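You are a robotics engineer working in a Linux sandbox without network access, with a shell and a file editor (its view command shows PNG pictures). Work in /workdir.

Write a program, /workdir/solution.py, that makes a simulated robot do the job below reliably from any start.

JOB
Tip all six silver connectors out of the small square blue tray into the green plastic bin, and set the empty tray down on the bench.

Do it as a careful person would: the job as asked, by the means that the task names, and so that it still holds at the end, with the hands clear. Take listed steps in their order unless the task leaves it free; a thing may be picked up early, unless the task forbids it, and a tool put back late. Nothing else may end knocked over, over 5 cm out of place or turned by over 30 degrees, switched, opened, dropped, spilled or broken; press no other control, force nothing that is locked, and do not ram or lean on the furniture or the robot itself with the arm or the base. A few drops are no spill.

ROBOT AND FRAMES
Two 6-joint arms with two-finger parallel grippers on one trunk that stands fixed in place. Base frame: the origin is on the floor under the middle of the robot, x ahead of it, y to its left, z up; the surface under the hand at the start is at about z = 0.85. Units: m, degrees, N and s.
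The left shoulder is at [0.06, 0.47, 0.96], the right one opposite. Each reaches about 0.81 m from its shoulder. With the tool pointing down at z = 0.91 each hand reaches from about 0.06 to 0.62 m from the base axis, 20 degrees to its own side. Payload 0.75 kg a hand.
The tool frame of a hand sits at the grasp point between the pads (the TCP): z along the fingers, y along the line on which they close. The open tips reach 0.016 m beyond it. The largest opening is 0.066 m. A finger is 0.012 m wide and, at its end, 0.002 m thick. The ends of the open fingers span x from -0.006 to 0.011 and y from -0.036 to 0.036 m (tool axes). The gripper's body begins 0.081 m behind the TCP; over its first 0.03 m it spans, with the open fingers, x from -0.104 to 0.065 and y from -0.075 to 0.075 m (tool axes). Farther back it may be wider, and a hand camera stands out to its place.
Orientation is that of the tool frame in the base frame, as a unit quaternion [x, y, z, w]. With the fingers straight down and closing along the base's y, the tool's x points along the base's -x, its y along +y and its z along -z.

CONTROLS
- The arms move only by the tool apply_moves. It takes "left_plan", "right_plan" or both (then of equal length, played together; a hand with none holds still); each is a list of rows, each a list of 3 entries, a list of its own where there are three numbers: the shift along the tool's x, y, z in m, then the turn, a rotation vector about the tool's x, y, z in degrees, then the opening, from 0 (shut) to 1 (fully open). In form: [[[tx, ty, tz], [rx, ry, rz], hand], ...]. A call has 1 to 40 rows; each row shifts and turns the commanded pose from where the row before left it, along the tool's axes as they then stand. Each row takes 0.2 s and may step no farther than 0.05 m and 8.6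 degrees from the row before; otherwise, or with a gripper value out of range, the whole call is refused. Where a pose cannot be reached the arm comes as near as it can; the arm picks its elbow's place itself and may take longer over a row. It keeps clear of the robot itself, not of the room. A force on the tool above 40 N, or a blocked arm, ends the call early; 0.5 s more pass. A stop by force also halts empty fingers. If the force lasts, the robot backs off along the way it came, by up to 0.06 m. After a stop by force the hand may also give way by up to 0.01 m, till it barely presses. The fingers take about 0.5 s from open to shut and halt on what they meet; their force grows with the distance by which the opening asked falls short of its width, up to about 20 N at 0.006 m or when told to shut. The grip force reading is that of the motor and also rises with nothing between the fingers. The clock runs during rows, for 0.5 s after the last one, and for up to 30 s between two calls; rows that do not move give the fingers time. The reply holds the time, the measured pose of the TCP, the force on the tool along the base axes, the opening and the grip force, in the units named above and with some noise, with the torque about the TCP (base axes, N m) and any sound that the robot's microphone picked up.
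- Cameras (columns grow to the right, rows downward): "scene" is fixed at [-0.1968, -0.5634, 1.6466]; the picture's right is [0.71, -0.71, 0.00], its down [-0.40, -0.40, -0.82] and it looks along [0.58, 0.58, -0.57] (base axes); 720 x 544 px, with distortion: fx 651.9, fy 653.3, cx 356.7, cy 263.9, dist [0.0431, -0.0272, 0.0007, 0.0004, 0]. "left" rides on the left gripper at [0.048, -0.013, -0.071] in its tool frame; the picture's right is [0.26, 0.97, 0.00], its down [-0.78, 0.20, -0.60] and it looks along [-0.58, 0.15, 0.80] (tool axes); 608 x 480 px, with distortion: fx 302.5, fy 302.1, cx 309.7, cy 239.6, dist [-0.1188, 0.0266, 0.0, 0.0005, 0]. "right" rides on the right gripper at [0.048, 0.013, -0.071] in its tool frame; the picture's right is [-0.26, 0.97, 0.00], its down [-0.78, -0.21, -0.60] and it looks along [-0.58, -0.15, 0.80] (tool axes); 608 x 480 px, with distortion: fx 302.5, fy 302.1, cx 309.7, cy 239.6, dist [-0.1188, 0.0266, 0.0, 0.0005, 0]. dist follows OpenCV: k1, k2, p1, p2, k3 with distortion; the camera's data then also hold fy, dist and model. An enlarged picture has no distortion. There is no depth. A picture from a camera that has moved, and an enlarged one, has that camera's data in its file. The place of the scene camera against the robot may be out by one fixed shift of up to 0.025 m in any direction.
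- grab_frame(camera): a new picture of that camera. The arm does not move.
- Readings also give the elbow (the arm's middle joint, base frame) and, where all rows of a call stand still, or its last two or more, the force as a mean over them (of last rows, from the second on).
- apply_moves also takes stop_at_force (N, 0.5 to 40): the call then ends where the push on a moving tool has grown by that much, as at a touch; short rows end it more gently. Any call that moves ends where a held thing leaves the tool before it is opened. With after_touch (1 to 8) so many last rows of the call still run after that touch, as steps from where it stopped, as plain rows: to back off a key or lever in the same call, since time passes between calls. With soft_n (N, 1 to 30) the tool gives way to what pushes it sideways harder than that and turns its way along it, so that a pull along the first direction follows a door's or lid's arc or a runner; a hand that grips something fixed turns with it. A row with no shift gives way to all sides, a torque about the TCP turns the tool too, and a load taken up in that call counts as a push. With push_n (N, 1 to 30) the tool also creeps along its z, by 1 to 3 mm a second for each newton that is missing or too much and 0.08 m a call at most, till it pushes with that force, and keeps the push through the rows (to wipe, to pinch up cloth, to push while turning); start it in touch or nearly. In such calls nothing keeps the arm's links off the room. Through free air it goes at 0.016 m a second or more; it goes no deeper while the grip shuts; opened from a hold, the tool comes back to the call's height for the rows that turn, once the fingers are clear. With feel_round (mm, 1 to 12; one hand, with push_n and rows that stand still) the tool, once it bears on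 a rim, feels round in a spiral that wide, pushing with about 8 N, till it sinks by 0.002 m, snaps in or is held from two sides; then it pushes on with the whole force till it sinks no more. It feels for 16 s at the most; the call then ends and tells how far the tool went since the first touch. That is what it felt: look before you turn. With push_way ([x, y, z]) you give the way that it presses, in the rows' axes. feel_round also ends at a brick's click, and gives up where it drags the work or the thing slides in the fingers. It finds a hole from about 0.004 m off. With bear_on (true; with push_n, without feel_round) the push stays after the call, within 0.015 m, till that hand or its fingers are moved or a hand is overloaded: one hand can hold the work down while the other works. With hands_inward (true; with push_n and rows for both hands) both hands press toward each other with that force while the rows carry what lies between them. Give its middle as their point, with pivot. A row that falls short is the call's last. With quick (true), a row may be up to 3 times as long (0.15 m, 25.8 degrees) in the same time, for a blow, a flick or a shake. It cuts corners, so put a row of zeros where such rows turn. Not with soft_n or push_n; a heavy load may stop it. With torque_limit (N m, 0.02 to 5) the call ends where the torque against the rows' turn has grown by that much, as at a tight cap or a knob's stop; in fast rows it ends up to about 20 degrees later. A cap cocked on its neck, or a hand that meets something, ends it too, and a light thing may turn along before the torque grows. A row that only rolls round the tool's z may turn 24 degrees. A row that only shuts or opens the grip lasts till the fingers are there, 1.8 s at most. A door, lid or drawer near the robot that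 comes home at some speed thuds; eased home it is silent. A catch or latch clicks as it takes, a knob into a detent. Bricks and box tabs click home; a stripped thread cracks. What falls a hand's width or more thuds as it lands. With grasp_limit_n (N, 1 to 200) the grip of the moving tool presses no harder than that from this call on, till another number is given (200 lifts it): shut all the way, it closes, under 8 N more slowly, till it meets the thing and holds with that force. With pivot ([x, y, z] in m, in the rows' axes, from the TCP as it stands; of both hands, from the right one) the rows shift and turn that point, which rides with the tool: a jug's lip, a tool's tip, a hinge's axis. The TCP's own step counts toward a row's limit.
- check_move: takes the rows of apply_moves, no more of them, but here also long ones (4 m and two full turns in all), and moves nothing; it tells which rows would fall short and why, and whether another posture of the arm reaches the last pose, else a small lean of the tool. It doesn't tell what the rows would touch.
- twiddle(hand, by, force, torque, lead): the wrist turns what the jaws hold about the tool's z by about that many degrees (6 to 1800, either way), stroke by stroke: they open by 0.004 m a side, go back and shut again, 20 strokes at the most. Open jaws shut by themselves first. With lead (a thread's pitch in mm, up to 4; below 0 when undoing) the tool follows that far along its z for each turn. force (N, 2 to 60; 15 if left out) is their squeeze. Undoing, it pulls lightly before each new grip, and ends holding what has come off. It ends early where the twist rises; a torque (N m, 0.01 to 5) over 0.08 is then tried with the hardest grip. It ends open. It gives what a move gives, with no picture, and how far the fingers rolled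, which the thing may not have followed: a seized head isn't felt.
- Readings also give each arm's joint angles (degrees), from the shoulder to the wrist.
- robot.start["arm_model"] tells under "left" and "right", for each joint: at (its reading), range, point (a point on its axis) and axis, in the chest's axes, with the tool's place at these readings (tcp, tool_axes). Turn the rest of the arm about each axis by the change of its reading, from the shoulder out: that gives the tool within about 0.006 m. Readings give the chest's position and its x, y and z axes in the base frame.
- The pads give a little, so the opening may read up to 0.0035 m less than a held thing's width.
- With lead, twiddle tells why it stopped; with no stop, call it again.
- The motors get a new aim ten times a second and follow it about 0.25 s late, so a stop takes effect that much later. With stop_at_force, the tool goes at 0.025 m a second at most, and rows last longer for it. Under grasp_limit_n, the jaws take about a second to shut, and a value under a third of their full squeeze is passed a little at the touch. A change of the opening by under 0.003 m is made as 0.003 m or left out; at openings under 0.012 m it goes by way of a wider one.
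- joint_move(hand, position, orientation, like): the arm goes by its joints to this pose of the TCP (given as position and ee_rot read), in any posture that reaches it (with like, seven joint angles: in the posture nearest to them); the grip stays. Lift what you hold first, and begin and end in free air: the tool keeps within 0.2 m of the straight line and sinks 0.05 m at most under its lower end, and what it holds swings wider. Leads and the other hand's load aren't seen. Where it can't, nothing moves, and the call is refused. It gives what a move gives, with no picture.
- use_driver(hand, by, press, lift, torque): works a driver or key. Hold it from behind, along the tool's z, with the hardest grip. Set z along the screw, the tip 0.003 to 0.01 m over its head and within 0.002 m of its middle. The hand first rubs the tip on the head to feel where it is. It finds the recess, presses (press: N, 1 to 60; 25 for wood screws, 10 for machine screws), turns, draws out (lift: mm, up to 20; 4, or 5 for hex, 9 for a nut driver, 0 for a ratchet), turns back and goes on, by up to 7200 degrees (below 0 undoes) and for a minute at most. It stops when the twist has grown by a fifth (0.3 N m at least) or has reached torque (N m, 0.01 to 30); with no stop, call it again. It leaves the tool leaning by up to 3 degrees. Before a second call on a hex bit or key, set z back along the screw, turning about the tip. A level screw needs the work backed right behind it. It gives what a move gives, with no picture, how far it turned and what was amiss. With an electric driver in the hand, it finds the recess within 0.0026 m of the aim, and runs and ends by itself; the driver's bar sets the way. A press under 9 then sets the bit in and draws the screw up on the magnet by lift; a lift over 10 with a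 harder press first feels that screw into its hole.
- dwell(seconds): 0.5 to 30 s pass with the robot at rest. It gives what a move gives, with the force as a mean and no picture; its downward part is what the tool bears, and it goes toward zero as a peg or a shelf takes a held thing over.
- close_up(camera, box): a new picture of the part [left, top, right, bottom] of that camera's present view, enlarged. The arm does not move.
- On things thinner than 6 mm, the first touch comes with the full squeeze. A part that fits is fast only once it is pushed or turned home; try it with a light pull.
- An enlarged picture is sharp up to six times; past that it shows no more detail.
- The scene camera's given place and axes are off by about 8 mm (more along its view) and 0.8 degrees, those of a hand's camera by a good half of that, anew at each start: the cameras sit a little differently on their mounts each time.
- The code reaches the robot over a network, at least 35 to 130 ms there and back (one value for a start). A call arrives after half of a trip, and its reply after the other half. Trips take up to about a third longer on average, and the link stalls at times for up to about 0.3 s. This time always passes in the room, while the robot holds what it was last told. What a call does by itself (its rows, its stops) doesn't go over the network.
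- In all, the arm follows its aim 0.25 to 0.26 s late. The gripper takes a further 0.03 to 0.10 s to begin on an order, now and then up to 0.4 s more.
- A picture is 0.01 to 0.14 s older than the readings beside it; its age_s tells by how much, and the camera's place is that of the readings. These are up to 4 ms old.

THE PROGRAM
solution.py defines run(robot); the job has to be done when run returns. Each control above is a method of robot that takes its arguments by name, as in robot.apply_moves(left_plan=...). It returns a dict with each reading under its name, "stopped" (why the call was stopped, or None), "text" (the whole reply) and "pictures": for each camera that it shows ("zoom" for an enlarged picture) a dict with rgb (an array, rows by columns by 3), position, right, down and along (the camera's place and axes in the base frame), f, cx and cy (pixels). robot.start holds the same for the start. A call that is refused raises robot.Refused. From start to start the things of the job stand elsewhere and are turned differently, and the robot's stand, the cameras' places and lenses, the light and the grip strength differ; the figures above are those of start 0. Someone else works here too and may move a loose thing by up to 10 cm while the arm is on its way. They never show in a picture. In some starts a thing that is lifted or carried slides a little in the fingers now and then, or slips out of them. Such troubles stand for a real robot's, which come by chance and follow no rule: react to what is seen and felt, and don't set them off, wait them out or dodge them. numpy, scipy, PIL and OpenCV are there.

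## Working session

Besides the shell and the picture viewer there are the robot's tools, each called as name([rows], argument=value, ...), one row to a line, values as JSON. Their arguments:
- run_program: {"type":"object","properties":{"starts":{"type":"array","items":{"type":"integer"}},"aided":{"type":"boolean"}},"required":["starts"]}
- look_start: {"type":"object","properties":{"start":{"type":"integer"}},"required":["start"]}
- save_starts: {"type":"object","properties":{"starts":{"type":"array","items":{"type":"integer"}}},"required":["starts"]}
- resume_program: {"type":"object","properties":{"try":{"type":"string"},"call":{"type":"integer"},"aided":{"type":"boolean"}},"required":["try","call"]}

Start 0 reads:
time: 0.0
left_position: [0.3005, 0.4699, 1.1588]
left_ee_rot: [-0.001, 1.0, 0.0, -0.002]
left_force: [-0.1, -0.1, -0.3]
left_wrist_torque: [0.0, 0.04, 0.01]
left_opening: 0.066
left_grip_force: 0.1
left_joint angles: [0.1, -19.4, 0.0, 90.8, 0.0, 108.8, 0.1]
left_elbow: [0.0168, 0.4699, 1.263]
right_position: [0.3005, -0.4704, 1.1579]
right_ee_rot: [-0.001, 1.0, -0.001, -0.003]
right_force: [-0.4, -1.0, 0.3]
right_wrist_torque: [-0.03, 0.03, 0.02]
right_opening: 0.066
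right_grip_force: 0.1
right_joint angles: [0.0, -19.3, 0.0, 90.8, -0.1, 108.9, -0.2]
right_elbow: [0.0169, -0.4701, 1.263]
chest position: [0.0001, -0.0001, 0.96]
chest axes: [[1.0, 0.0, 0.0], [0.0, 1.0, 0.0], [0.0, 0.0, 1.0]]
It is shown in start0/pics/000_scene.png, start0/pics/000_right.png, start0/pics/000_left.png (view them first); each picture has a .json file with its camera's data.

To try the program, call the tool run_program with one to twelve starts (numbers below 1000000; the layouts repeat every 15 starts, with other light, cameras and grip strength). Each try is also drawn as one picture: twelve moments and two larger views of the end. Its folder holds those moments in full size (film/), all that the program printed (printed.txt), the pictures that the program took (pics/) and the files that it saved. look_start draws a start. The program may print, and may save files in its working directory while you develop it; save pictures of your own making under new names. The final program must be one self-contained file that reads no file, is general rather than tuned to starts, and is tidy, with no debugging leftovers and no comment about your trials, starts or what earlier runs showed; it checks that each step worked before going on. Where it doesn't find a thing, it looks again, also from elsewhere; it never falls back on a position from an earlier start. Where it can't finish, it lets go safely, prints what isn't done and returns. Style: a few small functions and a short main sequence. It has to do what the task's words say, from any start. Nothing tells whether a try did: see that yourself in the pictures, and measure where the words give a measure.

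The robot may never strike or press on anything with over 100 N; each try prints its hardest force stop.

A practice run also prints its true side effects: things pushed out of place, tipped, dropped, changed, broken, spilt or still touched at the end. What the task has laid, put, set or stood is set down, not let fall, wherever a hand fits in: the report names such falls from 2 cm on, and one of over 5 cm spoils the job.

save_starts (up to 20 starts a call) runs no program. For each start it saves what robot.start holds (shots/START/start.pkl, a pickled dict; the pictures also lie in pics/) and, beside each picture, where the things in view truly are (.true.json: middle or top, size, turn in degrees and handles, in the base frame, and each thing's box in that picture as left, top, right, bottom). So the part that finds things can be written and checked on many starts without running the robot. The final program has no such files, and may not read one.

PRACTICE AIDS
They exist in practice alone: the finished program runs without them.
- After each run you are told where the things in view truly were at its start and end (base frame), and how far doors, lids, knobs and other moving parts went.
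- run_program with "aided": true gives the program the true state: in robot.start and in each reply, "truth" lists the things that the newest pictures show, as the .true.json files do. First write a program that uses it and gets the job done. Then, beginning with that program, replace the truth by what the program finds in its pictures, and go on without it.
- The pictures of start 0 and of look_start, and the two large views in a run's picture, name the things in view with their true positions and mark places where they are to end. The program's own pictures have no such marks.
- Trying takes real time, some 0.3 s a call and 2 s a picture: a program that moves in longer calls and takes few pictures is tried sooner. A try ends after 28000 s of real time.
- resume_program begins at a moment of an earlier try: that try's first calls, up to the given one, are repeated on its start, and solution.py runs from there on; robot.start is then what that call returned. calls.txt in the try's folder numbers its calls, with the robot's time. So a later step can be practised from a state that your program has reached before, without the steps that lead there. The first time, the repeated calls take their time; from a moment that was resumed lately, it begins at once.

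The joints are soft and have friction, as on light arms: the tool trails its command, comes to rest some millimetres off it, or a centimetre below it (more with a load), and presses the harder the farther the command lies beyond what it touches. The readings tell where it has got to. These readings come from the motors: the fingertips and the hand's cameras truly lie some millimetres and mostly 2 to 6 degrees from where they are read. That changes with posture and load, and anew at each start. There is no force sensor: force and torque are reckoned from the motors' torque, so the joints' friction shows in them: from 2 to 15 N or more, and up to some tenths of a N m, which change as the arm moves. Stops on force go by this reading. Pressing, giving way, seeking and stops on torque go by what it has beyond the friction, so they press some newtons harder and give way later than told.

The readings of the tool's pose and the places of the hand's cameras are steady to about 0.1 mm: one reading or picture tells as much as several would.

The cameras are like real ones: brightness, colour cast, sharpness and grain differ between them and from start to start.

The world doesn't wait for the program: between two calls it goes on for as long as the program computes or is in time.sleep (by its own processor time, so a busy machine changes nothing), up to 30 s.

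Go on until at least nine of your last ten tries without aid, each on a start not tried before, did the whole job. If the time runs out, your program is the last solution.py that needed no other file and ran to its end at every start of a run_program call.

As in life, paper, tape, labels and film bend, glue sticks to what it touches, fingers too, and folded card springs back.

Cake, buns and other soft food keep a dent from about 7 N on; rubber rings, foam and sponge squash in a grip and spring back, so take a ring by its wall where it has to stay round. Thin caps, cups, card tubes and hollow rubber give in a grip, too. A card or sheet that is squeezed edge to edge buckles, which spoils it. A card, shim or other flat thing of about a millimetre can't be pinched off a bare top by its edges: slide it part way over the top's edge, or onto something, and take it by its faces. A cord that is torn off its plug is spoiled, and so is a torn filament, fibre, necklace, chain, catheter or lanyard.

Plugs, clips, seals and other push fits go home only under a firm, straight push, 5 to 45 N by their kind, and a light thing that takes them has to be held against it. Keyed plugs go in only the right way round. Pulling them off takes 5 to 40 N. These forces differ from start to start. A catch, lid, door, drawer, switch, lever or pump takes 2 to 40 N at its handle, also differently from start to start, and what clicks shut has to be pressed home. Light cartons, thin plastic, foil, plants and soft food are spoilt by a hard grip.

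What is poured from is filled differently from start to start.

```bash
cd /workdir; ls -laR . | head -50; cat start0/pics/*.json; nproc; python3 -V
```

```text
.:
total 16
drwxr-xr-x  4 agent agent 4096 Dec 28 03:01 .
drwxr-xr-x 22 root  root  4096 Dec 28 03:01 ..
drwxr-xr-x  2 agent agent 4096 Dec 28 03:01 pics
drwxr-xr-x  3 agent agent 4096 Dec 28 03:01 start0

./pics:
total 8
drwxr-xr-x 2 agent agent 4096 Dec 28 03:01 .
drwxr-xr-x 4 agent agent 4096 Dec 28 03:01 ..

./start0:
total 12
drwxr-xr-x 3 agent agent 4096 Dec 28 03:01 .
drwxr-xr-x 4 agent agent 4096 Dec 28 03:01 ..
drwxr-xr-x 2 agent agent 4096 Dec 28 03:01 pics

./start0/pics:
total 1332
drwxr-xr-x 2 agent agent   4096 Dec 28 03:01 .
drwxr-xr-x 3 agent agent   4096 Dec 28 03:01 ..
-rw-r--r-- 1 agent agent    271 Jan  1  1970 000_left.json
-rw-r--r-- 1 agent agent 348721 Jan  1  1970 000_left.png
-rw-r--r-- 1 agent agent    274 Jan  1  1970 000_right.json
-rw-r--r-- 1 agent agent 389234 Jan  1  1970 000_right.png
-rw-r--r-- 1 agent agent    278 Jan  1  1970 000_scene.json
-rw-r--r-- 1 agent agent 594343 Jan  1  1970 000_scene.png
{"position": [0.2533, 0.4567, 1.23], "right": [-0.2568, 0.9664, 0.0024], "down": [0.7781, 0.2053, 0.5936], "along": [0.5732, 0.1543, -0.8047], "f": 302.5, "cx": 309.7, "cy": 239.6, "fy": 302.1, "dist": [-0.1188, 0.0266, 0.0, 0.0005, 0], "model": "radial", "age_s": 0.128}{"position": [0.2535, -0.4576, 1.2292], "right": [0.2554, 0.9668, -0.0032], "down": [0.7809, -0.2043, 0.5903], "along": [0.5701, -0.1533, -0.8072], "f": 302.5, "cx": 309.7, "cy": 239.6, "fy": 302.1, "dist": [-0.1188, 0.0266, 0.0, 0.0005, 0], "model": "radial", "age_s": 0.1}{"position": [-0.1968, -0.5634, 1.6466], "right": [0.7079, -0.7063, 0.0], "down": [-0.4034, -0.4044, -0.8208], "along": [0.5797, 0.5811, -0.5712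], "f": 651.9, "cx": 356.7, "cy": 263.9, "fy": 653.3, "dist": [0.0431, -0.0272, 0.0007, 0.0004, 0], "model": "radial", "age_s": 0.103}2
Python 3.13.15
```

View /workdir/start0/pics/000_scene.png

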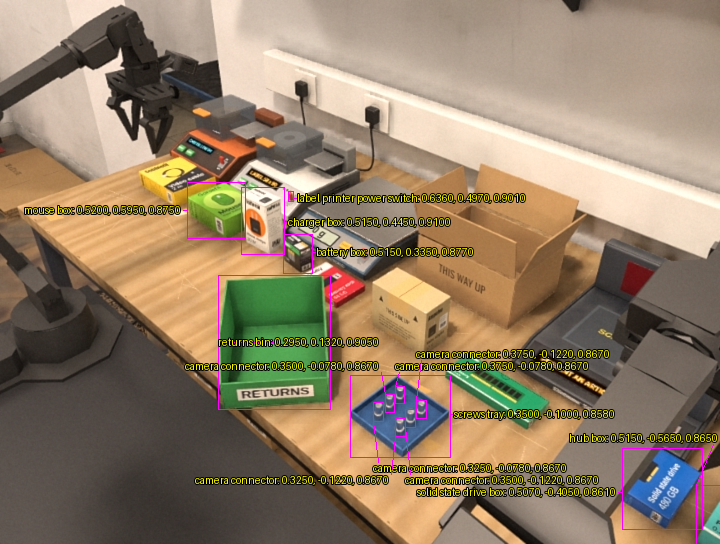

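View /workdir/start0/pics/000_right.png

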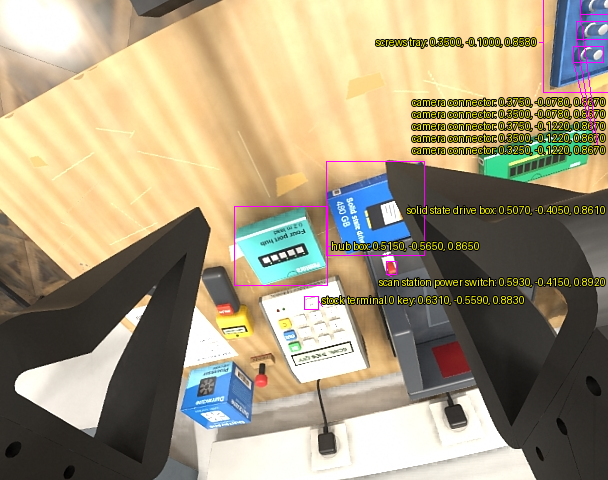

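View /workdir/start0/pics/000_left.png

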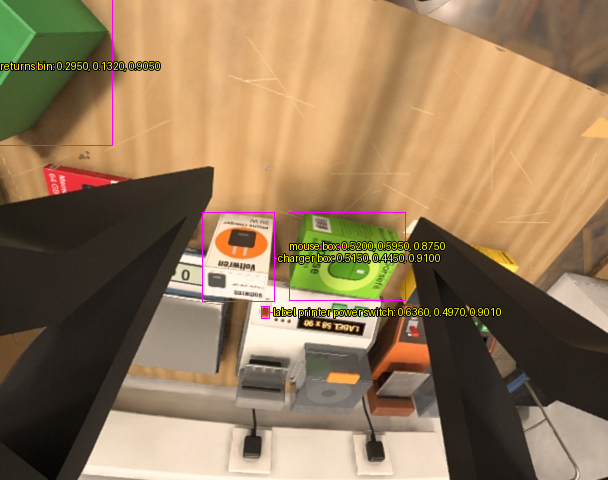

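save_starts(starts=[0,1,2,3,4,5,6,7,8,9,10,11,12,13,14,15,16,17,18,19])

```text
shots/0: start.pkl, pics/000_scene.true.json, pics/000_right.true.json, pics/000_left.true.json
shots/1: start.pkl, pics/000_scene.true.json, pics/000_right.true.json, pics/000_left.true.json
shots/2: start.pkl, pics/000_scene.true.json, pics/000_right.true.json, pics/000_left.true.json
shots/3: start.pkl, pics/000_scene.true.json, pics/000_right.true.json, pics/000_left.true.json
shots/4: start.pkl, pics/000_scene.true.json, pics/000_right.true.json, pics/000_left.true.json
shots/5: start.pkl, pics/000_scene.true.json, pics/000_right.true.json, pics/000_left.true.json
shots/6: start.pkl, pics/000_scene.true.json, pics/000_right.true.json, pics/000_left.true.json
shots/7: start.pkl, pics/000_scene.true.json, pics/000_right.true.json, pics/000_left.true.json
shots/8: start.pkl, pics/000_scene.true.json, pics/000_right.true.json, pics/000_left.true.json
shots/9: start.pkl, pics/000_scene.true.json, pics/000_right.true.json, pics/000_left.true.json
shots/10: start.pkl, pics/000_scene.true.json, pics/000_right.true.json, pics/000_left.true.json
shots/11: start.pkl, pics/000_scene.true.json, pics/000_right.true.json, pics/000_left.true.json
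shots/12: start.pkl, pics/000_scene.true.json, pics/000_right.true.json, pics/000_left.true.json
shots/13: start.pkl, pics/000_scene.true.json, pics/000_right.true.json, pics/000_left.true.json
shots/14: start.pkl, pics/000_scene.true.json, pics/000_right.true.json, pics/000_left.true.json
shots/15: start.pkl, pics/000_scene.true.json, pics/000_right.true.json, pics/000_left.true.json
shots/16: start.pkl, pics/000_scene.true.json, pics/000_right.true.json, pics/000_left.true.json
shots/17: start.pkl, pics/000_scene.true.json, pics/000_right.true.json, pics/000_left.true.json
shots/18: start.pkl, pics/000_scene.true.json, pics/000_right.true.json, pics/000_left.true.json
shots/19: start.pkl, pics/000_scene.true.json, pics/000_right.true.json, pics/000_left.true.json
```

```bash
cd /workdir; ls shots/0 shots/0/pics; cat shots/0/pics/000_scene.true.json; python3 -c "
import pickle
d=pickle.load(open('shots/0/start.pkl','rb'))
for k,v in d.items():
    if k=='pictures':
        for c,p in v.items(): print(c,{a:(b if a!='rgb' else b.shape) for a,b in p.items()})
    else: print(k,':',v)
"
```

```text
shots/0:
pics
start.pkl

shots/0/pics:
000_left.json
000_left.png
000_left.true.json
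000_right.json
000_right.png
000_right.true.json
000_scene.json
000_scene.png
000_scene.true.json
{"time_s": 0.0, "things": [{"name": "screws tray", "centre": [0.35, -0.1, 0.858], "size": [0.11, 0.11, 0.016], "yaw": -180.0, "tilt": 0, "foot_top_z": [0.85, 0.866], "box": [350, 375, 450, 457]}, {"name": "returns bin", "centre": [0.295, 0.132, 0.905], "size": [0.17, 0.2, 0.11], "yaw": -40.0, "tilt": 0, "foot_top_z": [0.85, 0.96], "box": [218, 275, 330, 409]}, {"name": "camera connector", "centre": [0.375, -0.078, 0.867], "size": [0.015, 0.014, 0.028], "yaw": -180.0, "tilt": 0, "foot_top_z": [0.853, 0.881], "box": [395, 386, 404, 403]}, {"name": "camera connector", "centre": [0.35, -0.078, 0.867], "size": [0.015, 0.014, 0.028], "yaw": -180.0, "tilt": 0, "foot_top_z": [0.853, 0.881], "box": [385, 394, 394, 412]}, {"name": "camera connector", "centre": [0.325, -0.078, 0.867], "size": [0.015, 0.014, 0.028], "yaw": -180.0, "tilt": 0, "foot_top_z": [0.853, 0.881], "box": [373, 402, 383, 421]}, {"name": "camera connector", "centre": [0.375, -0.122, 0.867], "size": [0.015, 0.014, 0.028], "yaw": -180.0, "tilt": 0, "foot_top_z": [0.853, 0.881], "box": [416, 400, 426, 418]}, {"name": "camera connector", "centre": [0.35, -0.122, 0.867], "size": [0.015, 0.014, 0.028], "yaw": -180.0, "tilt": 0, "foot_top_z": [0.853, 0.881], "box": [405, 409, 415, 427]}, {"name": "camera connector", "centre": [0.325, -0.122, 0.867], "size": [0.015, 0.014, 0.028], "yaw": -180.0, "tilt": 0, "foot_top_z": [0.853, 0.881], "box": [395, 418, 405, 436]}, {"name": "charger box", "centre": [0.515, 0.445, 0.91], "size": [0.075, 0.045, 0.12], "yaw": -86.0, "tilt": 0, "foot_top_z": [0.85, 0.97], "box": [241, 187, 284, 254]}, {"name": "solid state drive box", "centre": [0.507, -0.405, 0.861], "size": [0.105, 0.022, 0.14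], "yaw": 0.0, "tilt": 90, "foot_top_z": [0.85, 0.872], "box": [622, 448, 702, 529]}, {"name": "hub box", "centre": [0.515, -0.565, 0.865], "size": [0.11, 0.03, 0.1], "yaw": -90.0, "tilt": 90, "foot_top_z": [0.85, 0.88], "box": [696, 485, 730, 548]}, {"name": "mouse box", "centre": [0.52, 0.595, 0.875], "size": [0.105, 0.05, 0.145], "yaw": 0.0, "tilt": 90, "foot_top_z": [0.85, 0.9], "box": [187, 182, 245, 238]}, {"name": "battery box", "centre": [0.515, 0.335, 0.877], "size": [0.062, 0.03, 0.055], "yaw": -96.0, "tilt": 0, "foot_top_z": [0.85, 0.905], "box": [283, 234, 312, 273]}, {"name": "scan station power switch", "centre": [0.593, -0.415, 0.892], "handles": [[0.594, -0.415, 0.897]], "moves": "turns", "axis": [0.0, 1.0, 0.0], "pivot": [0.592, -0.415, 0.881], "now": 50.0, "shut_open": [0.0, 50.0]}, {"name": "label printer power switch", "centre": [0.636, 0.497, 0.901], "handles": [[0.636, 0.497, 0.907]], "moves": "turns", "axis": [0.0, 1.0, 0.0], "pivot": [0.637, 0.497, 0.891], "now": 50.0, "shut_open": [0.0, 50.0], "box": [288, 191, 293, 201]}, {"name": "stock terminal 0 key", "centre": [0.631, -0.559, 0.883], "handles": [[0.629, -0.559, 0.887]], "moves": "slides", "axis": [0.34, 0.0, -0.94], "now": -0.0, "shut_open": [0.0, 0.004]}]}stopped : None
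text : time: 0.0
left_position: [0.3005, 0.4699, 1.1588]
left_ee_rot: [-0.001, 1.0, 0.0, -0.002]
left_force: [-0.1, -0.1, -0.3]
left_wrist_torque: [0.0, 0.04, 0.01]
left_opening: 0.066
left_grip_force: 0.1
left_joint angles: [0.1, -19.4, 0.0, 90.8, 0.0, 108.8, 0.1]
left_elbow: [0.0168, 0.4699, 1.263]
right_position: [0.3005, -0.4704, 1.1579]
right_ee_rot: [-0.001, 1.0, -0.001, -0.003]
right_force: [-0.4, -1.0, 0.3]
right_wrist_torque: [-0.03, 0.03, 0.02]
right_opening: 0.066
right_grip_force: 0.1
right_joint angles: [0.0, -19.3, 0.0, 90.8, -0.1, 108.9, -0.2]
right_elbow: [0.0169, -0.4701, 1.263]
chest position: [0.0001, -0.0001, 0.96]
chest axes: [[1.0, 0.0, 0.0], [0.0, 1.0, 0.0], [0.0, 0.0, 1.0]]
time : 0.0
left_position : [0.3005, 0.4699, 1.1588]
left_ee_rot : [-0.001, 1.0, 0.0, -0.002]
left_force : [-0.1, -0.1, -0.3]
left_wrist_torque : [0.0, 0.04, 0.01]
left_opening : 0.066
left_grip_force : 0.1
left_joint angles : [0.1, -19.4, 0.0, 90.8, 0.0, 108.8, 0.1]
left_elbow : [0.0168, 0.4699, 1.263]
right_position : [0.3005, -0.4704, 1.1579]
right_ee_rot : [-0.001, 1.0, -0.001, -0.003]
right_force : [-0.4, -1.0, 0.3]
right_wrist_torque : [-0.03, 0.03, 0.02]
right_opening : 0.066
right_grip_force : 0.1
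right_joint angles : [0.0, -19.3, 0.0, 90.8, -0.1, 108.9, -0.2]
right_elbow : [0.0169, -0.4701, 1.263]
chest position : [0.0001, -0.0001, 0.96]
chest axes : [[1.0, 0.0, 0.0], [0.0, 1.0, 0.0], [0.0, 0.0, 1.0]]
scene {'position': array([-0.1968, -0.5634,  1.6466]), 'right': array([ 0.7079, -0.7063,  0.    ]), 'down': array([-0.4034, -0.4044, -0.8208]), 'along': array([ 0.5797,  0.5811, -0.5712]), 'f': 651.9, 'cx': 356.7, 'cy': 263.9, 'fy': 653.3, 'dist': array([ 0.0431, -0.0272,  0.0007,  0.0004,  0.    ]), 'model': 'radial', 'age_s': 0.103, 'rgb': (544, 720, 3)}
right {'position': array([ 0.2535, -0.4576,  1.2292]), 'right': array([ 0.2554,  0.9668, -0.0032]), 'down': array([ 0.7809, -0.2043,  0.5903]), 'along': array([ 0.5701, -0.1533, -0.8072]), 'f': 302.5, 'cx': 309.7, 'cy': 239.6, 'fy': 302.1, 'dist': array([-0.1188,  0.0266,  0.    ,  0.0005,  0.    ]), 'model': 'radial', 'age_s': 0.1, 'rgb': (480, 608, 3)}
left {'position': array([0.2533, 0.4567, 1.23  ]), 'right': array([-0.2568,  0.9664,  0.0024]), 'down': array([0.7781, 0.2053, 0.5936]), 'along': array([ 0.5732,  0.1543, -0.8047]), 'f': 302.5, 'cx': 309.7, 'cy': 239.6, 'fy': 302.1, 'dist': array([-0.1188,  0.0266,  0.    ,  0.0005,  0.    ]), 'model': 'radial', 'age_s': 0.128, 'rgb': (480, 608, 3)}
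arm_model : {'left': {'at': [0.1, -19.36, 0.0, 90.78, -0.05, 108.79, 0.11], 'range': [[-175.0, 175.0], [-104.0, 70.0], [0.0, 0.0], [2.0, 178.0], [-175.0, 175.0], [-105.0, 126.0], [-175.0, 175.0]], 'point': [[0.06, 0.47, -0.0481], [0.06, 0.47, 0.0], [0.06, 0.47, 0.0], [0.0167, 0.4701, 0.3028], [0.2063, 0.4698, 0.3665], [0.3011, 0.4696, 0.3984], [0.3007, 0.4697, 0.2936]], 'axis': [[0.0, 0.0, -1.0], [0.0017, 1.0, 0.0], [0.0, 0.0, 0.0], [0.0017, 1.0, 0.0], [-0.9479, 0.0016, -0.3186], [0.0014, 1.0, 0.0008], [0.0037, -0.0008, 1.0]], 'slides': [False, False, False, False, False, False, False], 'tcp': [0.3004, 0.4698, 0.1986], 'tool_axes': [[-1.0, -0.0013, 0.0029], [-0.0013, 1.0, 0.0008], [-0.0029, 0.0008, -1.0]]}, 'right': {'at': [-0.01, -19.25, 0.0, 90.81, -0.1, 108.87, -0.16], 'range': [[-175.0, 175.0], [-104.0, 70.0], [0.0, 0.0], [2.0, 178.0], [-175.0, 175.0], [-105.0, 126.0], [-175.0, 175.0]], 'point': [[0.06, -0.47, -0.048], [0.06, -0.47, 0.0], [0.06, -0.47, 0.0], [0.0173, -0.47, 0.3029], [0.207, -0.47, 0.3661], [0.3019, -0.47, 0.3978], [0.3011, -0.4702, 0.293]], 'axis': [[0.0, 0.0, 1.0], [0.0001, 1.0, 0.0], [0.0, 0.0, 0.0], [0.0001, 1.0, 0.0], [0.9487, -0.0001, 0.3163], [0.0007, 1.0, -0.0017], [-0.0075, -0.0017, -1.0]], 'slides': [False, False, False, False, False, False, False], 'tcp': [0.3005, -0.4704, 0.198], 'tool_axes': [[-1.0, -0.0014, 0.0067], [-0.0014, 1.0, -0.0017], [-0.0067, -0.0017, -1.0]]}}
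```

```bash
cd /workdir; mkdir -p dev; python3 -c "
import pickle, numpy as np
from PIL import Image
ims=[]
for s in range(20):
    d=pickle.load(open(f'shots/{s}/start.pkl','rb'))
    ims.append(d['pictures']['scene']['rgb'])
    print(s, ims[-1].shape, d['pictures']['scene']['position'], d['pictures']['scene']['along'], d['left_position'], d['right_position'], d['chest position'])
for k in range(4):
    sub=ims[k*4:k*4+4]
    Image.fromarray(np.vstack([np.hstack(sub[:2]),np.hstack(sub[2:])])).save(f'dev/m{k}.png')
"
```

```text
0 (544, 720, 3) [-0.1968 -0.5634  1.6466] [ 0.5797  0.5811 -0.5712] [0.3005, 0.4699, 1.1588] [0.3005, -0.4704, 1.1579] [0.0001, -0.0001, 0.96]
1 (544, 720, 3) [ 0.7473 -0.5537  1.58  ] [-0.6244  0.5752 -0.5284] [0.3007, 0.4699, 1.1582] [0.3009, -0.4704, 1.158] [0.0002, 0.0, 0.9601]
2 (544, 720, 3) [0.5049 0.7234 1.5936] [-0.2729 -0.7303 -0.6262] [0.3005, 0.4705, 1.1585] [0.3005, -0.47, 1.1582] [-0.0001, -0.0001, 0.96]
3 (544, 720, 3) [-0.2875  0.6527  1.9738] [ 0.5103 -0.4883 -0.7079] [0.3001, 0.47, 1.1576] [0.3004, -0.4697, 1.1584] [-0.0, -0.0001, 0.9598]
4 (544, 720, 3) [0.9998 0.1606 1.79  ] [-0.6506 -0.1203 -0.7498] [0.3001, 0.4697, 1.158] [0.3005, -0.4697, 1.1582] [0.0, 0.0002, 0.96]
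5 (544, 720, 3) [ 0.3539 -0.5989  1.7575] [-0.0787  0.685  -0.7243] [0.3004, 0.4702, 1.1582] [0.3003, -0.47, 1.1586] [-0.0, -0.0001, 0.96]
6 (544, 720, 3) [ 0.6704 -0.521   1.7046] [-0.4143  0.6192 -0.6671] [0.3004, 0.4699, 1.1581] [0.3006, -0.4704, 1.1583] [-0.0, 0.0, 0.9601]
7 (544, 720, 3) [ 0.2794 -0.6389  1.7248] [ 0.0352  0.708  -0.7054] [0.3001, 0.47, 1.1583] [0.3005, -0.4702, 1.1584] [-0.0001, -0.0, 0.96]
8 (544, 720, 3) [ 0.6227 -0.4929  1.5975] [-0.338   0.6537 -0.6771] [0.3008, 0.47, 1.1577] [0.2925, -0.2008, 1.2174] [0.0001, 0.0, 0.96]
9 (544, 720, 3) [0.655  0.3897 1.8236] [-0.4421 -0.2671 -0.8563] [0.3004, 0.4702, 1.1579] [0.3008, -0.4705, 1.158] [-0.0, 0.0, 0.9598]
10 (544, 720, 3) [ 0.8531 -0.1603  1.798 ] [-0.6323  0.1429 -0.7614] [0.3002, 0.4697, 1.158] [0.3002, -0.4706, 1.1582] [-0.0, 0.0001, 0.9601]
11 (544, 720, 3) [0.5004 0.6724 1.6614] [-0.2489 -0.6677 -0.7016] [0.3005, 0.4702, 1.1581] [0.3003, -0.4702, 1.1582] [-0.0001, -0.0001, 0.9601]
12 (544, 720, 3) [ 0.7646 -0.0463  1.8168] [-0.6162  0.0464 -0.7863] [0.3002, 0.4702, 1.1586] [0.3008, -0.4701, 1.1586] [0.0, 0.0001, 0.96]
13 (544, 720, 3) [0.3363 0.8054 1.9382] [-0.0999 -0.6641 -0.7409] [0.2937, 0.1992, 1.217] [0.3005, -0.4702, 1.1582] [-0.0, 0.0, 0.9601]
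14 (544, 720, 3) [0.9484 0.1451 1.771 ] [-0.6553 -0.1166 -0.7463] [0.3007, 0.4705, 1.1587] [0.3006, -0.47, 1.158] [0.0, 0.0, 0.9599]
15 (544, 720, 3) [ 0.8142 -0.2194  1.7515] [-0.6682  0.2147 -0.7123] [0.3002, 0.4696, 1.1585] [0.3003, -0.4702, 1.1582] [0.0, 0.0001, 0.96]
16 (544, 720, 3) [-0.164   0.5712  1.6005] [ 0.4664 -0.6269 -0.6241] [0.264, 0.2371, 1.2179] [0.3007, -0.4702, 1.158] [-0.0, -0.0001, 0.96]
17 (544, 720, 3) [0.262  0.6195 1.7431] [ 0.0628 -0.6899 -0.7211] [0.3004, 0.4705, 1.1583] [0.3006, -0.4699, 1.1585] [0.0001, -0.0001, 0.9601]
18 (544, 720, 3) [0.3351 0.6478 1.7199] [-0.0596 -0.7002 -0.7115] [0.3002, 0.4698, 1.1577] [0.3003, -0.4699, 1.1585] [-0.0, -0.0001, 0.96]
19 (544, 720, 3) [-0.1732 -0.3405  1.6955] [ 0.6845  0.3546 -0.637 ] [0.3001, 0.4698, 1.158] [0.3007, -0.4698, 1.1583] [0.0001, -0.0002, 0.9602]
```

View /workdir/dev/m0.png

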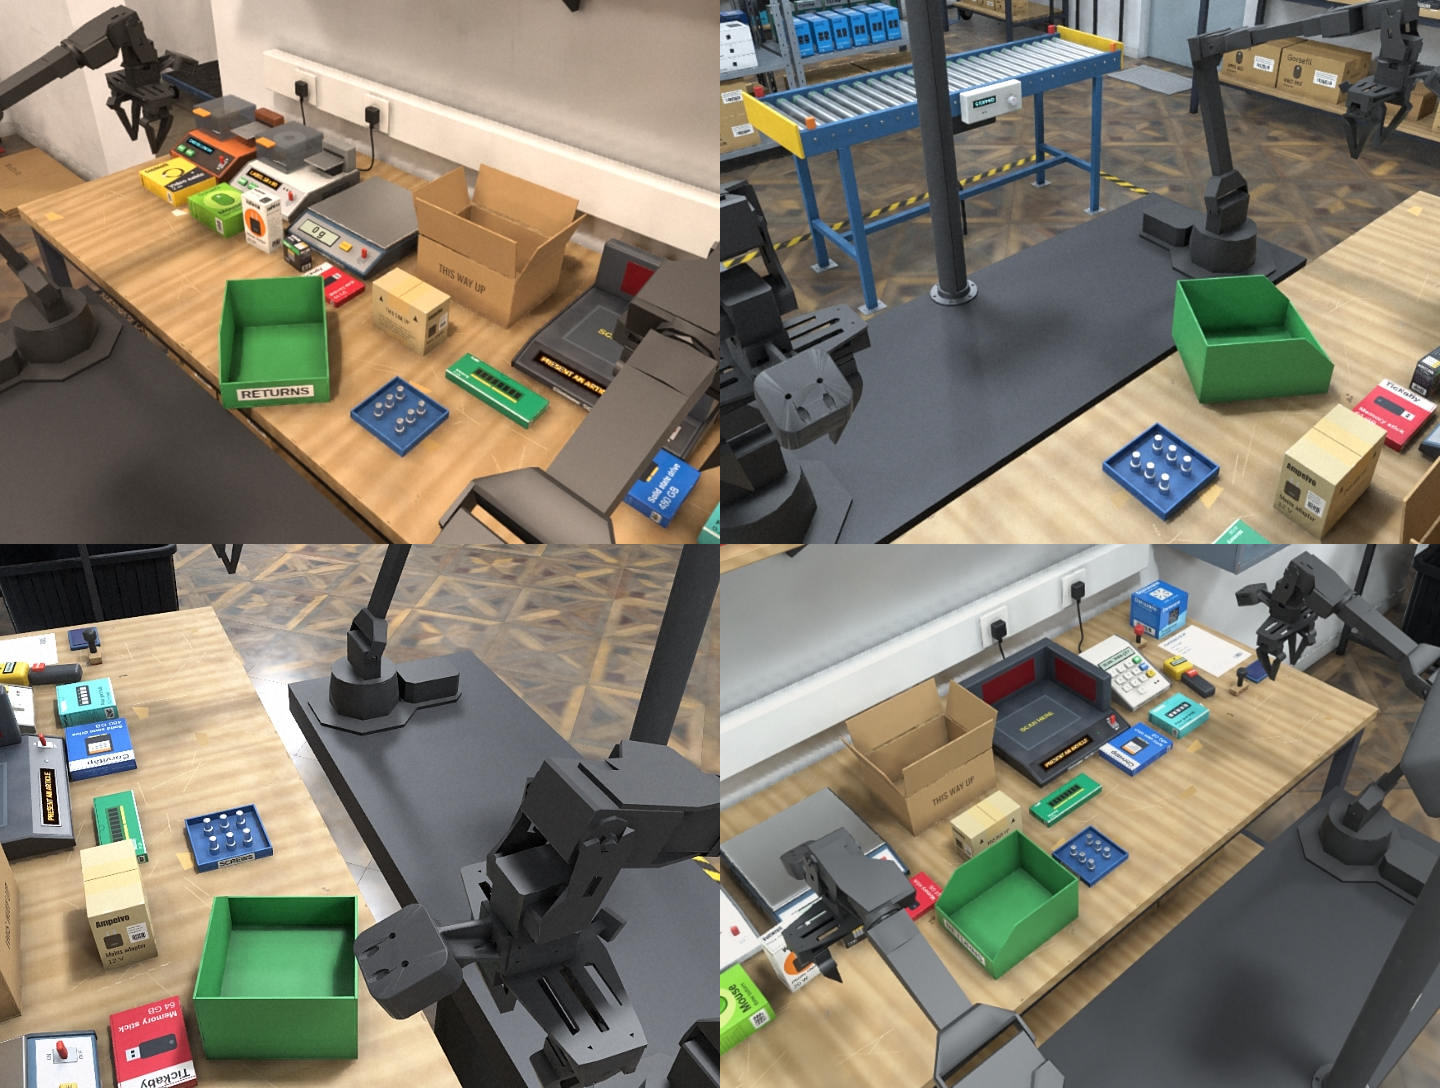

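View /workdir/dev/m1.png

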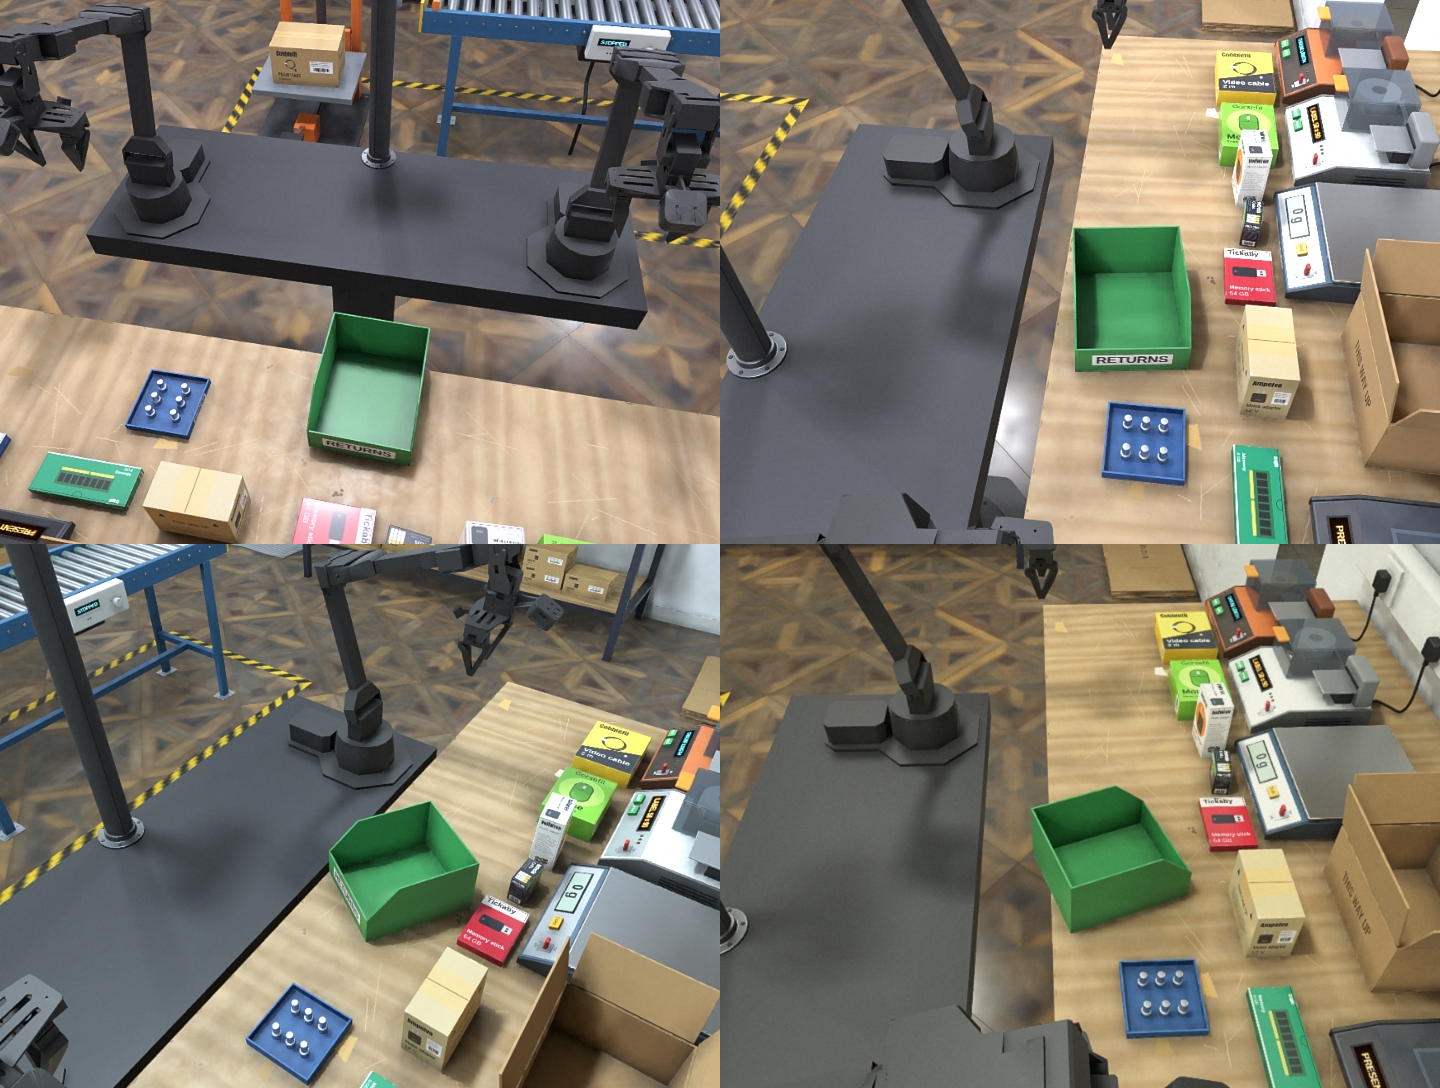

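View /workdir/dev/m2.png

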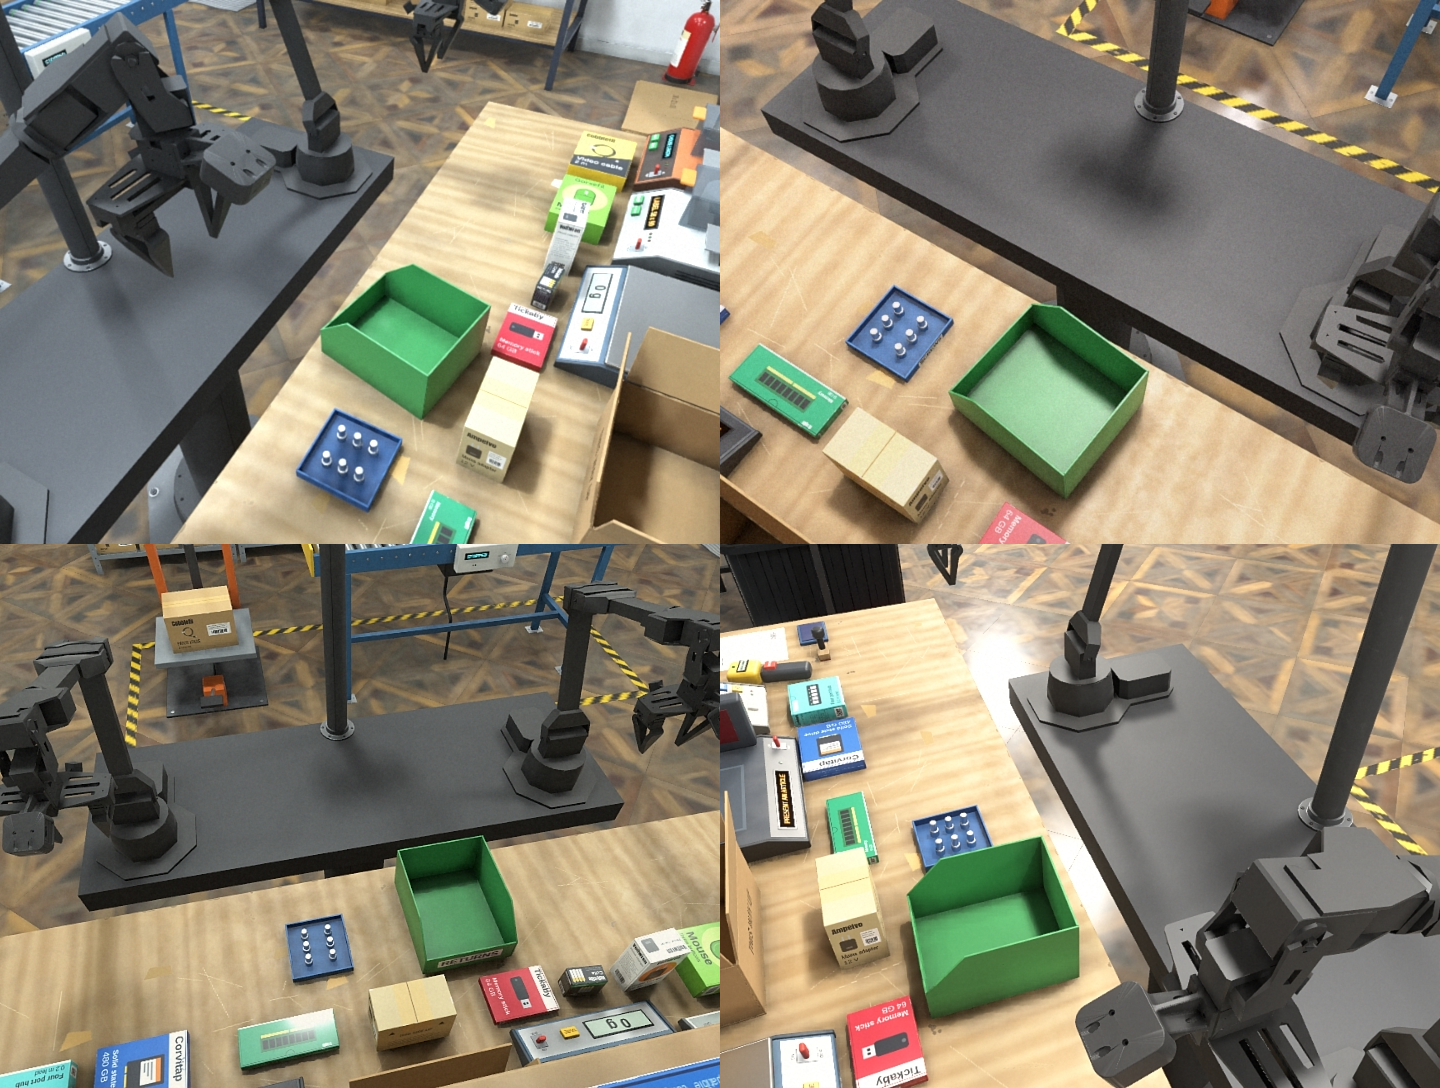

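View /workdir/dev/m3.png

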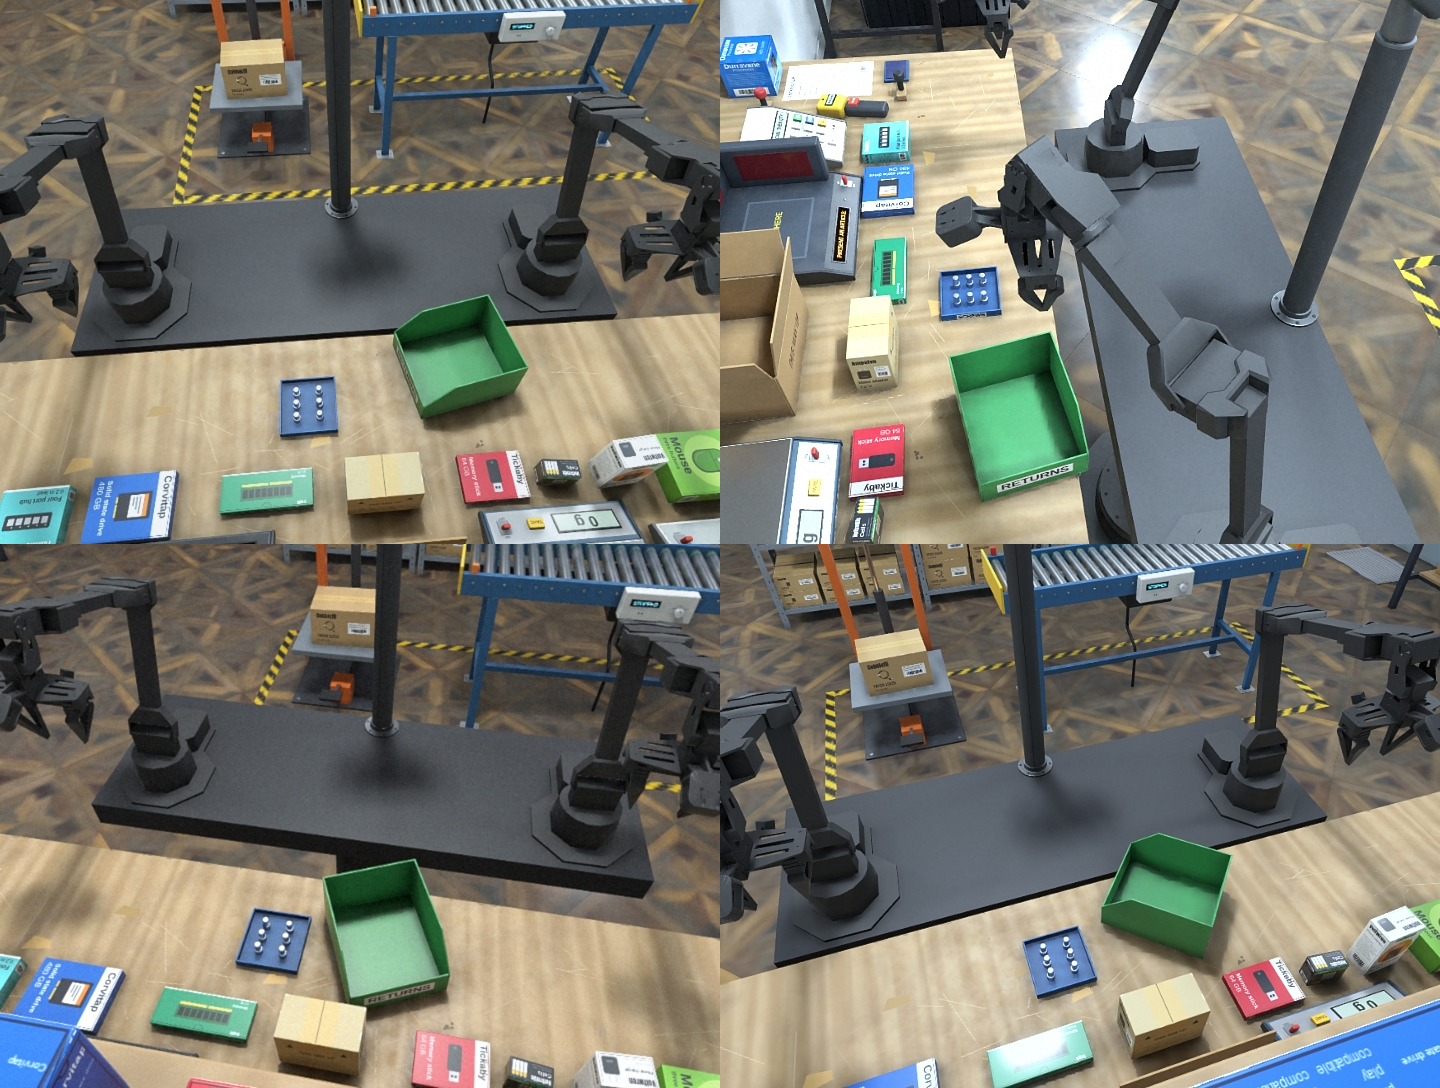

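```bash
cd /workdir; python3 -c "
import json
for s in range(20):
    t=json.load(open(f'shots/{s}/pics/000_scene.true.json'))['things']
    print(s, [(x['name'][:6],x['centre'],x['size'],x['yaw']) for x in t if x['name'] in('screws tray','returns bin')], sum(x['name']=='camera connector' for x in t))
names=set()
for s in range(20):
  for c in ['scene','left','right']:
    for x in json.load(open(f'shots/{s}/pics/000_{c}.true.json'))['things']: names.add(x['name'])
print(names)
"
```

```text
0 [('screws', [0.35, -0.1, 0.858], [0.11, 0.11, 0.016], -180.0), ('return', [0.295, 0.132, 0.905], [0.17, 0.2, 0.11], -40.0)] 6
1 [('screws', [0.35, -0.05, 0.858], [0.11, 0.11, 0.016], -180.0), ('return', [0.293, 0.222, 0.905], [0.17, 0.2, 0.11], 144.0)] 6
2 [('screws', [0.4, -0.15, 0.858], [0.11, 0.11, 0.016], -180.0), ('return', [0.39, 0.14, 0.905], [0.17, 0.2, 0.11], -20.0)] 6
3 [('screws', [0.4, -0.05, 0.858], [0.11, 0.11, 0.016], -180.0), ('return', [0.398, 0.166, 0.905], [0.17, 0.2, 0.11], 179.0)] 6
4 [('screws', [0.55, -0.25, 0.858], [0.11, 0.11, 0.016], -180.0), ('return', [0.483, 0.092, 0.905], [0.17, 0.2, 0.11], 89.0)] 6
5 [('screws', [0.4, -0.1, 0.858], [0.11, 0.11, 0.016], -180.0), ('return', [0.362, 0.12, 0.905], [0.17, 0.2, 0.11], 7.0)] 6
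6 [('screws', [0.35, -0.15, 0.858], [0.11, 0.11, 0.016], -180.0), ('return', [0.328, 0.168, 0.905], [0.17, 0.2, 0.11], -34.0)] 6
7 [('screws', [0.45, -0.15, 0.858], [0.11, 0.11, 0.016], -180.0), ('return', [0.394, 0.077, 0.905], [0.17, 0.2, 0.11], 109.0)] 6
8 [('screws', [0.45, -0.15, 0.858], [0.11, 0.11, 0.016], 180.0), ('return', [0.436, 0.057, 0.905], [0.17, 0.2, 0.11], -103.0)] 6
9 [('screws', [0.4, -0.1, 0.858], [0.11, 0.11, 0.016], -180.0), ('return', [0.377, 0.141, 0.905], [0.17, 0.2, 0.11], -7.0)] 6
10 [('screws', [0.4, -0.15, 0.858], [0.11, 0.11, 0.016], -180.0), ('return', [0.387, 0.109, 0.905], [0.17, 0.2, 0.11], 90.0)] 6
11 [('screws', [0.4, -0.15, 0.858], [0.11, 0.11, 0.016], -180.0), ('return', [0.395, 0.073, 0.905], [0.17, 0.2, 0.11], 88.0)] 6
12 [('screws', [0.35, -0.1, 0.858], [0.11, 0.11, 0.016], -180.0), ('return', [0.289, 0.197, 0.905], [0.17, 0.2, 0.11], 12.0)] 6
13 [('screws', [0.4, -0.1, 0.858], [0.11, 0.11, 0.016], -180.0), ('return', [0.335, 0.198, 0.905], [0.17, 0.2, 0.11], -170.0)] 6
14 [('screws', [0.45, -0.1, 0.858], [0.11, 0.11, 0.016], -180.0), ('return', [0.429, 0.093, 0.905], [0.17, 0.2, 0.11], 114.0)] 6
15 [('screws', [0.35, -0.1, 0.858], [0.11, 0.11, 0.016], -180.0), ('return', [0.295, 0.132, 0.905], [0.17, 0.2, 0.11], -40.0)] 6
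16 [('screws', [0.35, -0.05, 0.858], [0.11, 0.11, 0.016], -180.0), ('return', [0.293, 0.222, 0.905], [0.17, 0.2, 0.11], 144.0)] 6
17 [('screws', [0.4, -0.15, 0.858], [0.11, 0.11, 0.016], -180.0), ('return', [0.39, 0.14, 0.905], [0.17, 0.2, 0.11], -20.0)] 6
18 [('screws', [0.4, -0.05, 0.858], [0.11, 0.11, 0.016], -180.0), ('return', [0.398, 0.166, 0.905], [0.17, 0.2, 0.11], 179.0)] 6
19 [('screws', [0.55, -0.25, 0.858], [0.11, 0.11, 0.016], -180.0), ('return', [0.483, 0.092, 0.905], [0.17, 0.2, 0.11], 89.0)] 6
{'stock terminal 0 key', 'solid state drive box', 'hand scanner scan key', 'mouse box', 'packed stamp', 'scan station power switch', 'label printer return key', 'returns bin', 'camera connector', 'charger box', 'label printer power switch', 'battery box', 'hub box', 'screws tray', 'memory stick box', 'adapter box'}
```

```bash
cd /workdir; cat > dev/lib0.py <<'EOF'
import numpy as np, time, pickle
from scipy.spatial.transform import Rotation as Rot
from PIL import Image
np.set_printoptions(precision=4, suppress=True, linewidth=160)
def pose(r,h):
    return np.array(r[h+'_position']), Rot.from_quat(r[h+'_ee_rot']).as_matrix()
def rows_between(p0,R0,p1,R1,g,step=0.03,turn=6):
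    rv=Rot.from_matrix(R0.T@R1).as_rotvec()
    n=int(max(1,np.ceil(np.linalg.norm(p1-p0)/step),np.ceil(np.degrees(np.linalg.norm(rv))/turn)))
    rows=[];R=R0
    for i in range(n):
        rows.append([(R.T@(p1-p0)/n).tolist(),np.degrees(rv/n).tolist(),g])
        R=R@Rot.from_rotvec(rv/n).as_matrix()
    return rows
DOWN=np.diag([-1.,1,-1])
def Rz(a): return Rot.from_euler('z',a,degrees=True).as_matrix()
def Ry(a): return Rot.from_euler('y',a,degrees=True).as_matrix()
def Rx(a): return Rot.from_euler('x',a,degrees=True).as_matrix()
def aim(head,alpha): return Rz(head)@Ry(-alpha)@DOWN
def save(pic,name):
    pickle.dump(dict(pic),open(name+'.pkl','wb')); Image.fromarray(pic['rgb']).save(name+'.png')
EOF
cat dev/lib0.py > solution.py; cat >> solution.py <<'EOF'
def run(robot):
    r=robot.start
    print([m for m in dir(robot) if not m.startswith('_')])
    cmd={h:pose(r,h) for h in('left','right')}
    def go(h,p,R,g=1.0,**k):
        p=np.array(p,float)
        t=time.time()
        r=robot.apply_moves(**{h+'_plan':rows_between(*cmd[h],p,R,g)},**k)
        cmd[h]=(p,R)
        pm,Rm=pose(r,h)
        print(h,'err',pm-p,np.degrees(Rot.from_matrix(Rm@R.T).as_rotvec()),r[h+'_joint angles'],r['stopped'],list(r['pictures']),r['time'],time.time()-t, r[h+'_force'])
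        return r
    r=go('right',[0.40,-0.15,1.12],aim(0,0),0.2)
    print(r['text']); print(list(r))
    # left camera looks along -y
    r=go('left',[0.40,0.12,1.15],aim(-90,60),1.0)
    for i,hd in enumerate([0,45,90]):
        r=go('right',[0.40,-0.15,1.12],aim(hd,0),0.2)
        save(robot.grab_frame(camera='left')['pictures']['left'],f'g{i}')
        z=robot.close_up(camera='left',box=[130,100,480,480])
        save(z['pictures']['zoom'],f'z{i}')
    print(z['text']); print({k:(v if k!='rgb' else v.shape) for k,v in z['pictures']['zoom'].items()})
    for i in range(3):
        r=go('right',[0.40,-0.15,1.12],aim(90,0),0.2)
    r=go('left',[0.3,0.4,1.15],aim(0,0),1.0)
    for hd in (90,0):
        c=np.array([0.40,-0.1,0.871])
        side=np.array([0.055,0,0]) if hd==90 else np.array([0,-0.055,0])
        r=go('right',c+side+[0,0,0.12],aim(hd,45),0.3)
        r=go('right',c+side+[0,0,0.06],aim(hd,45),0.3)
        save(r['pictures']['right'],f'h{hd}')
        save(r['pictures']['scene'],f's{hd}')
        r=go('right',c+side+[0,0,0.12],aim(hd,45),0.3)
    print(robot.check_move(right_plan=[[[0,0,0.1],[0,0,0],1],[[0,0,0.6],[0,0,0],1]]))
EOF
```

```text
(no output)
```

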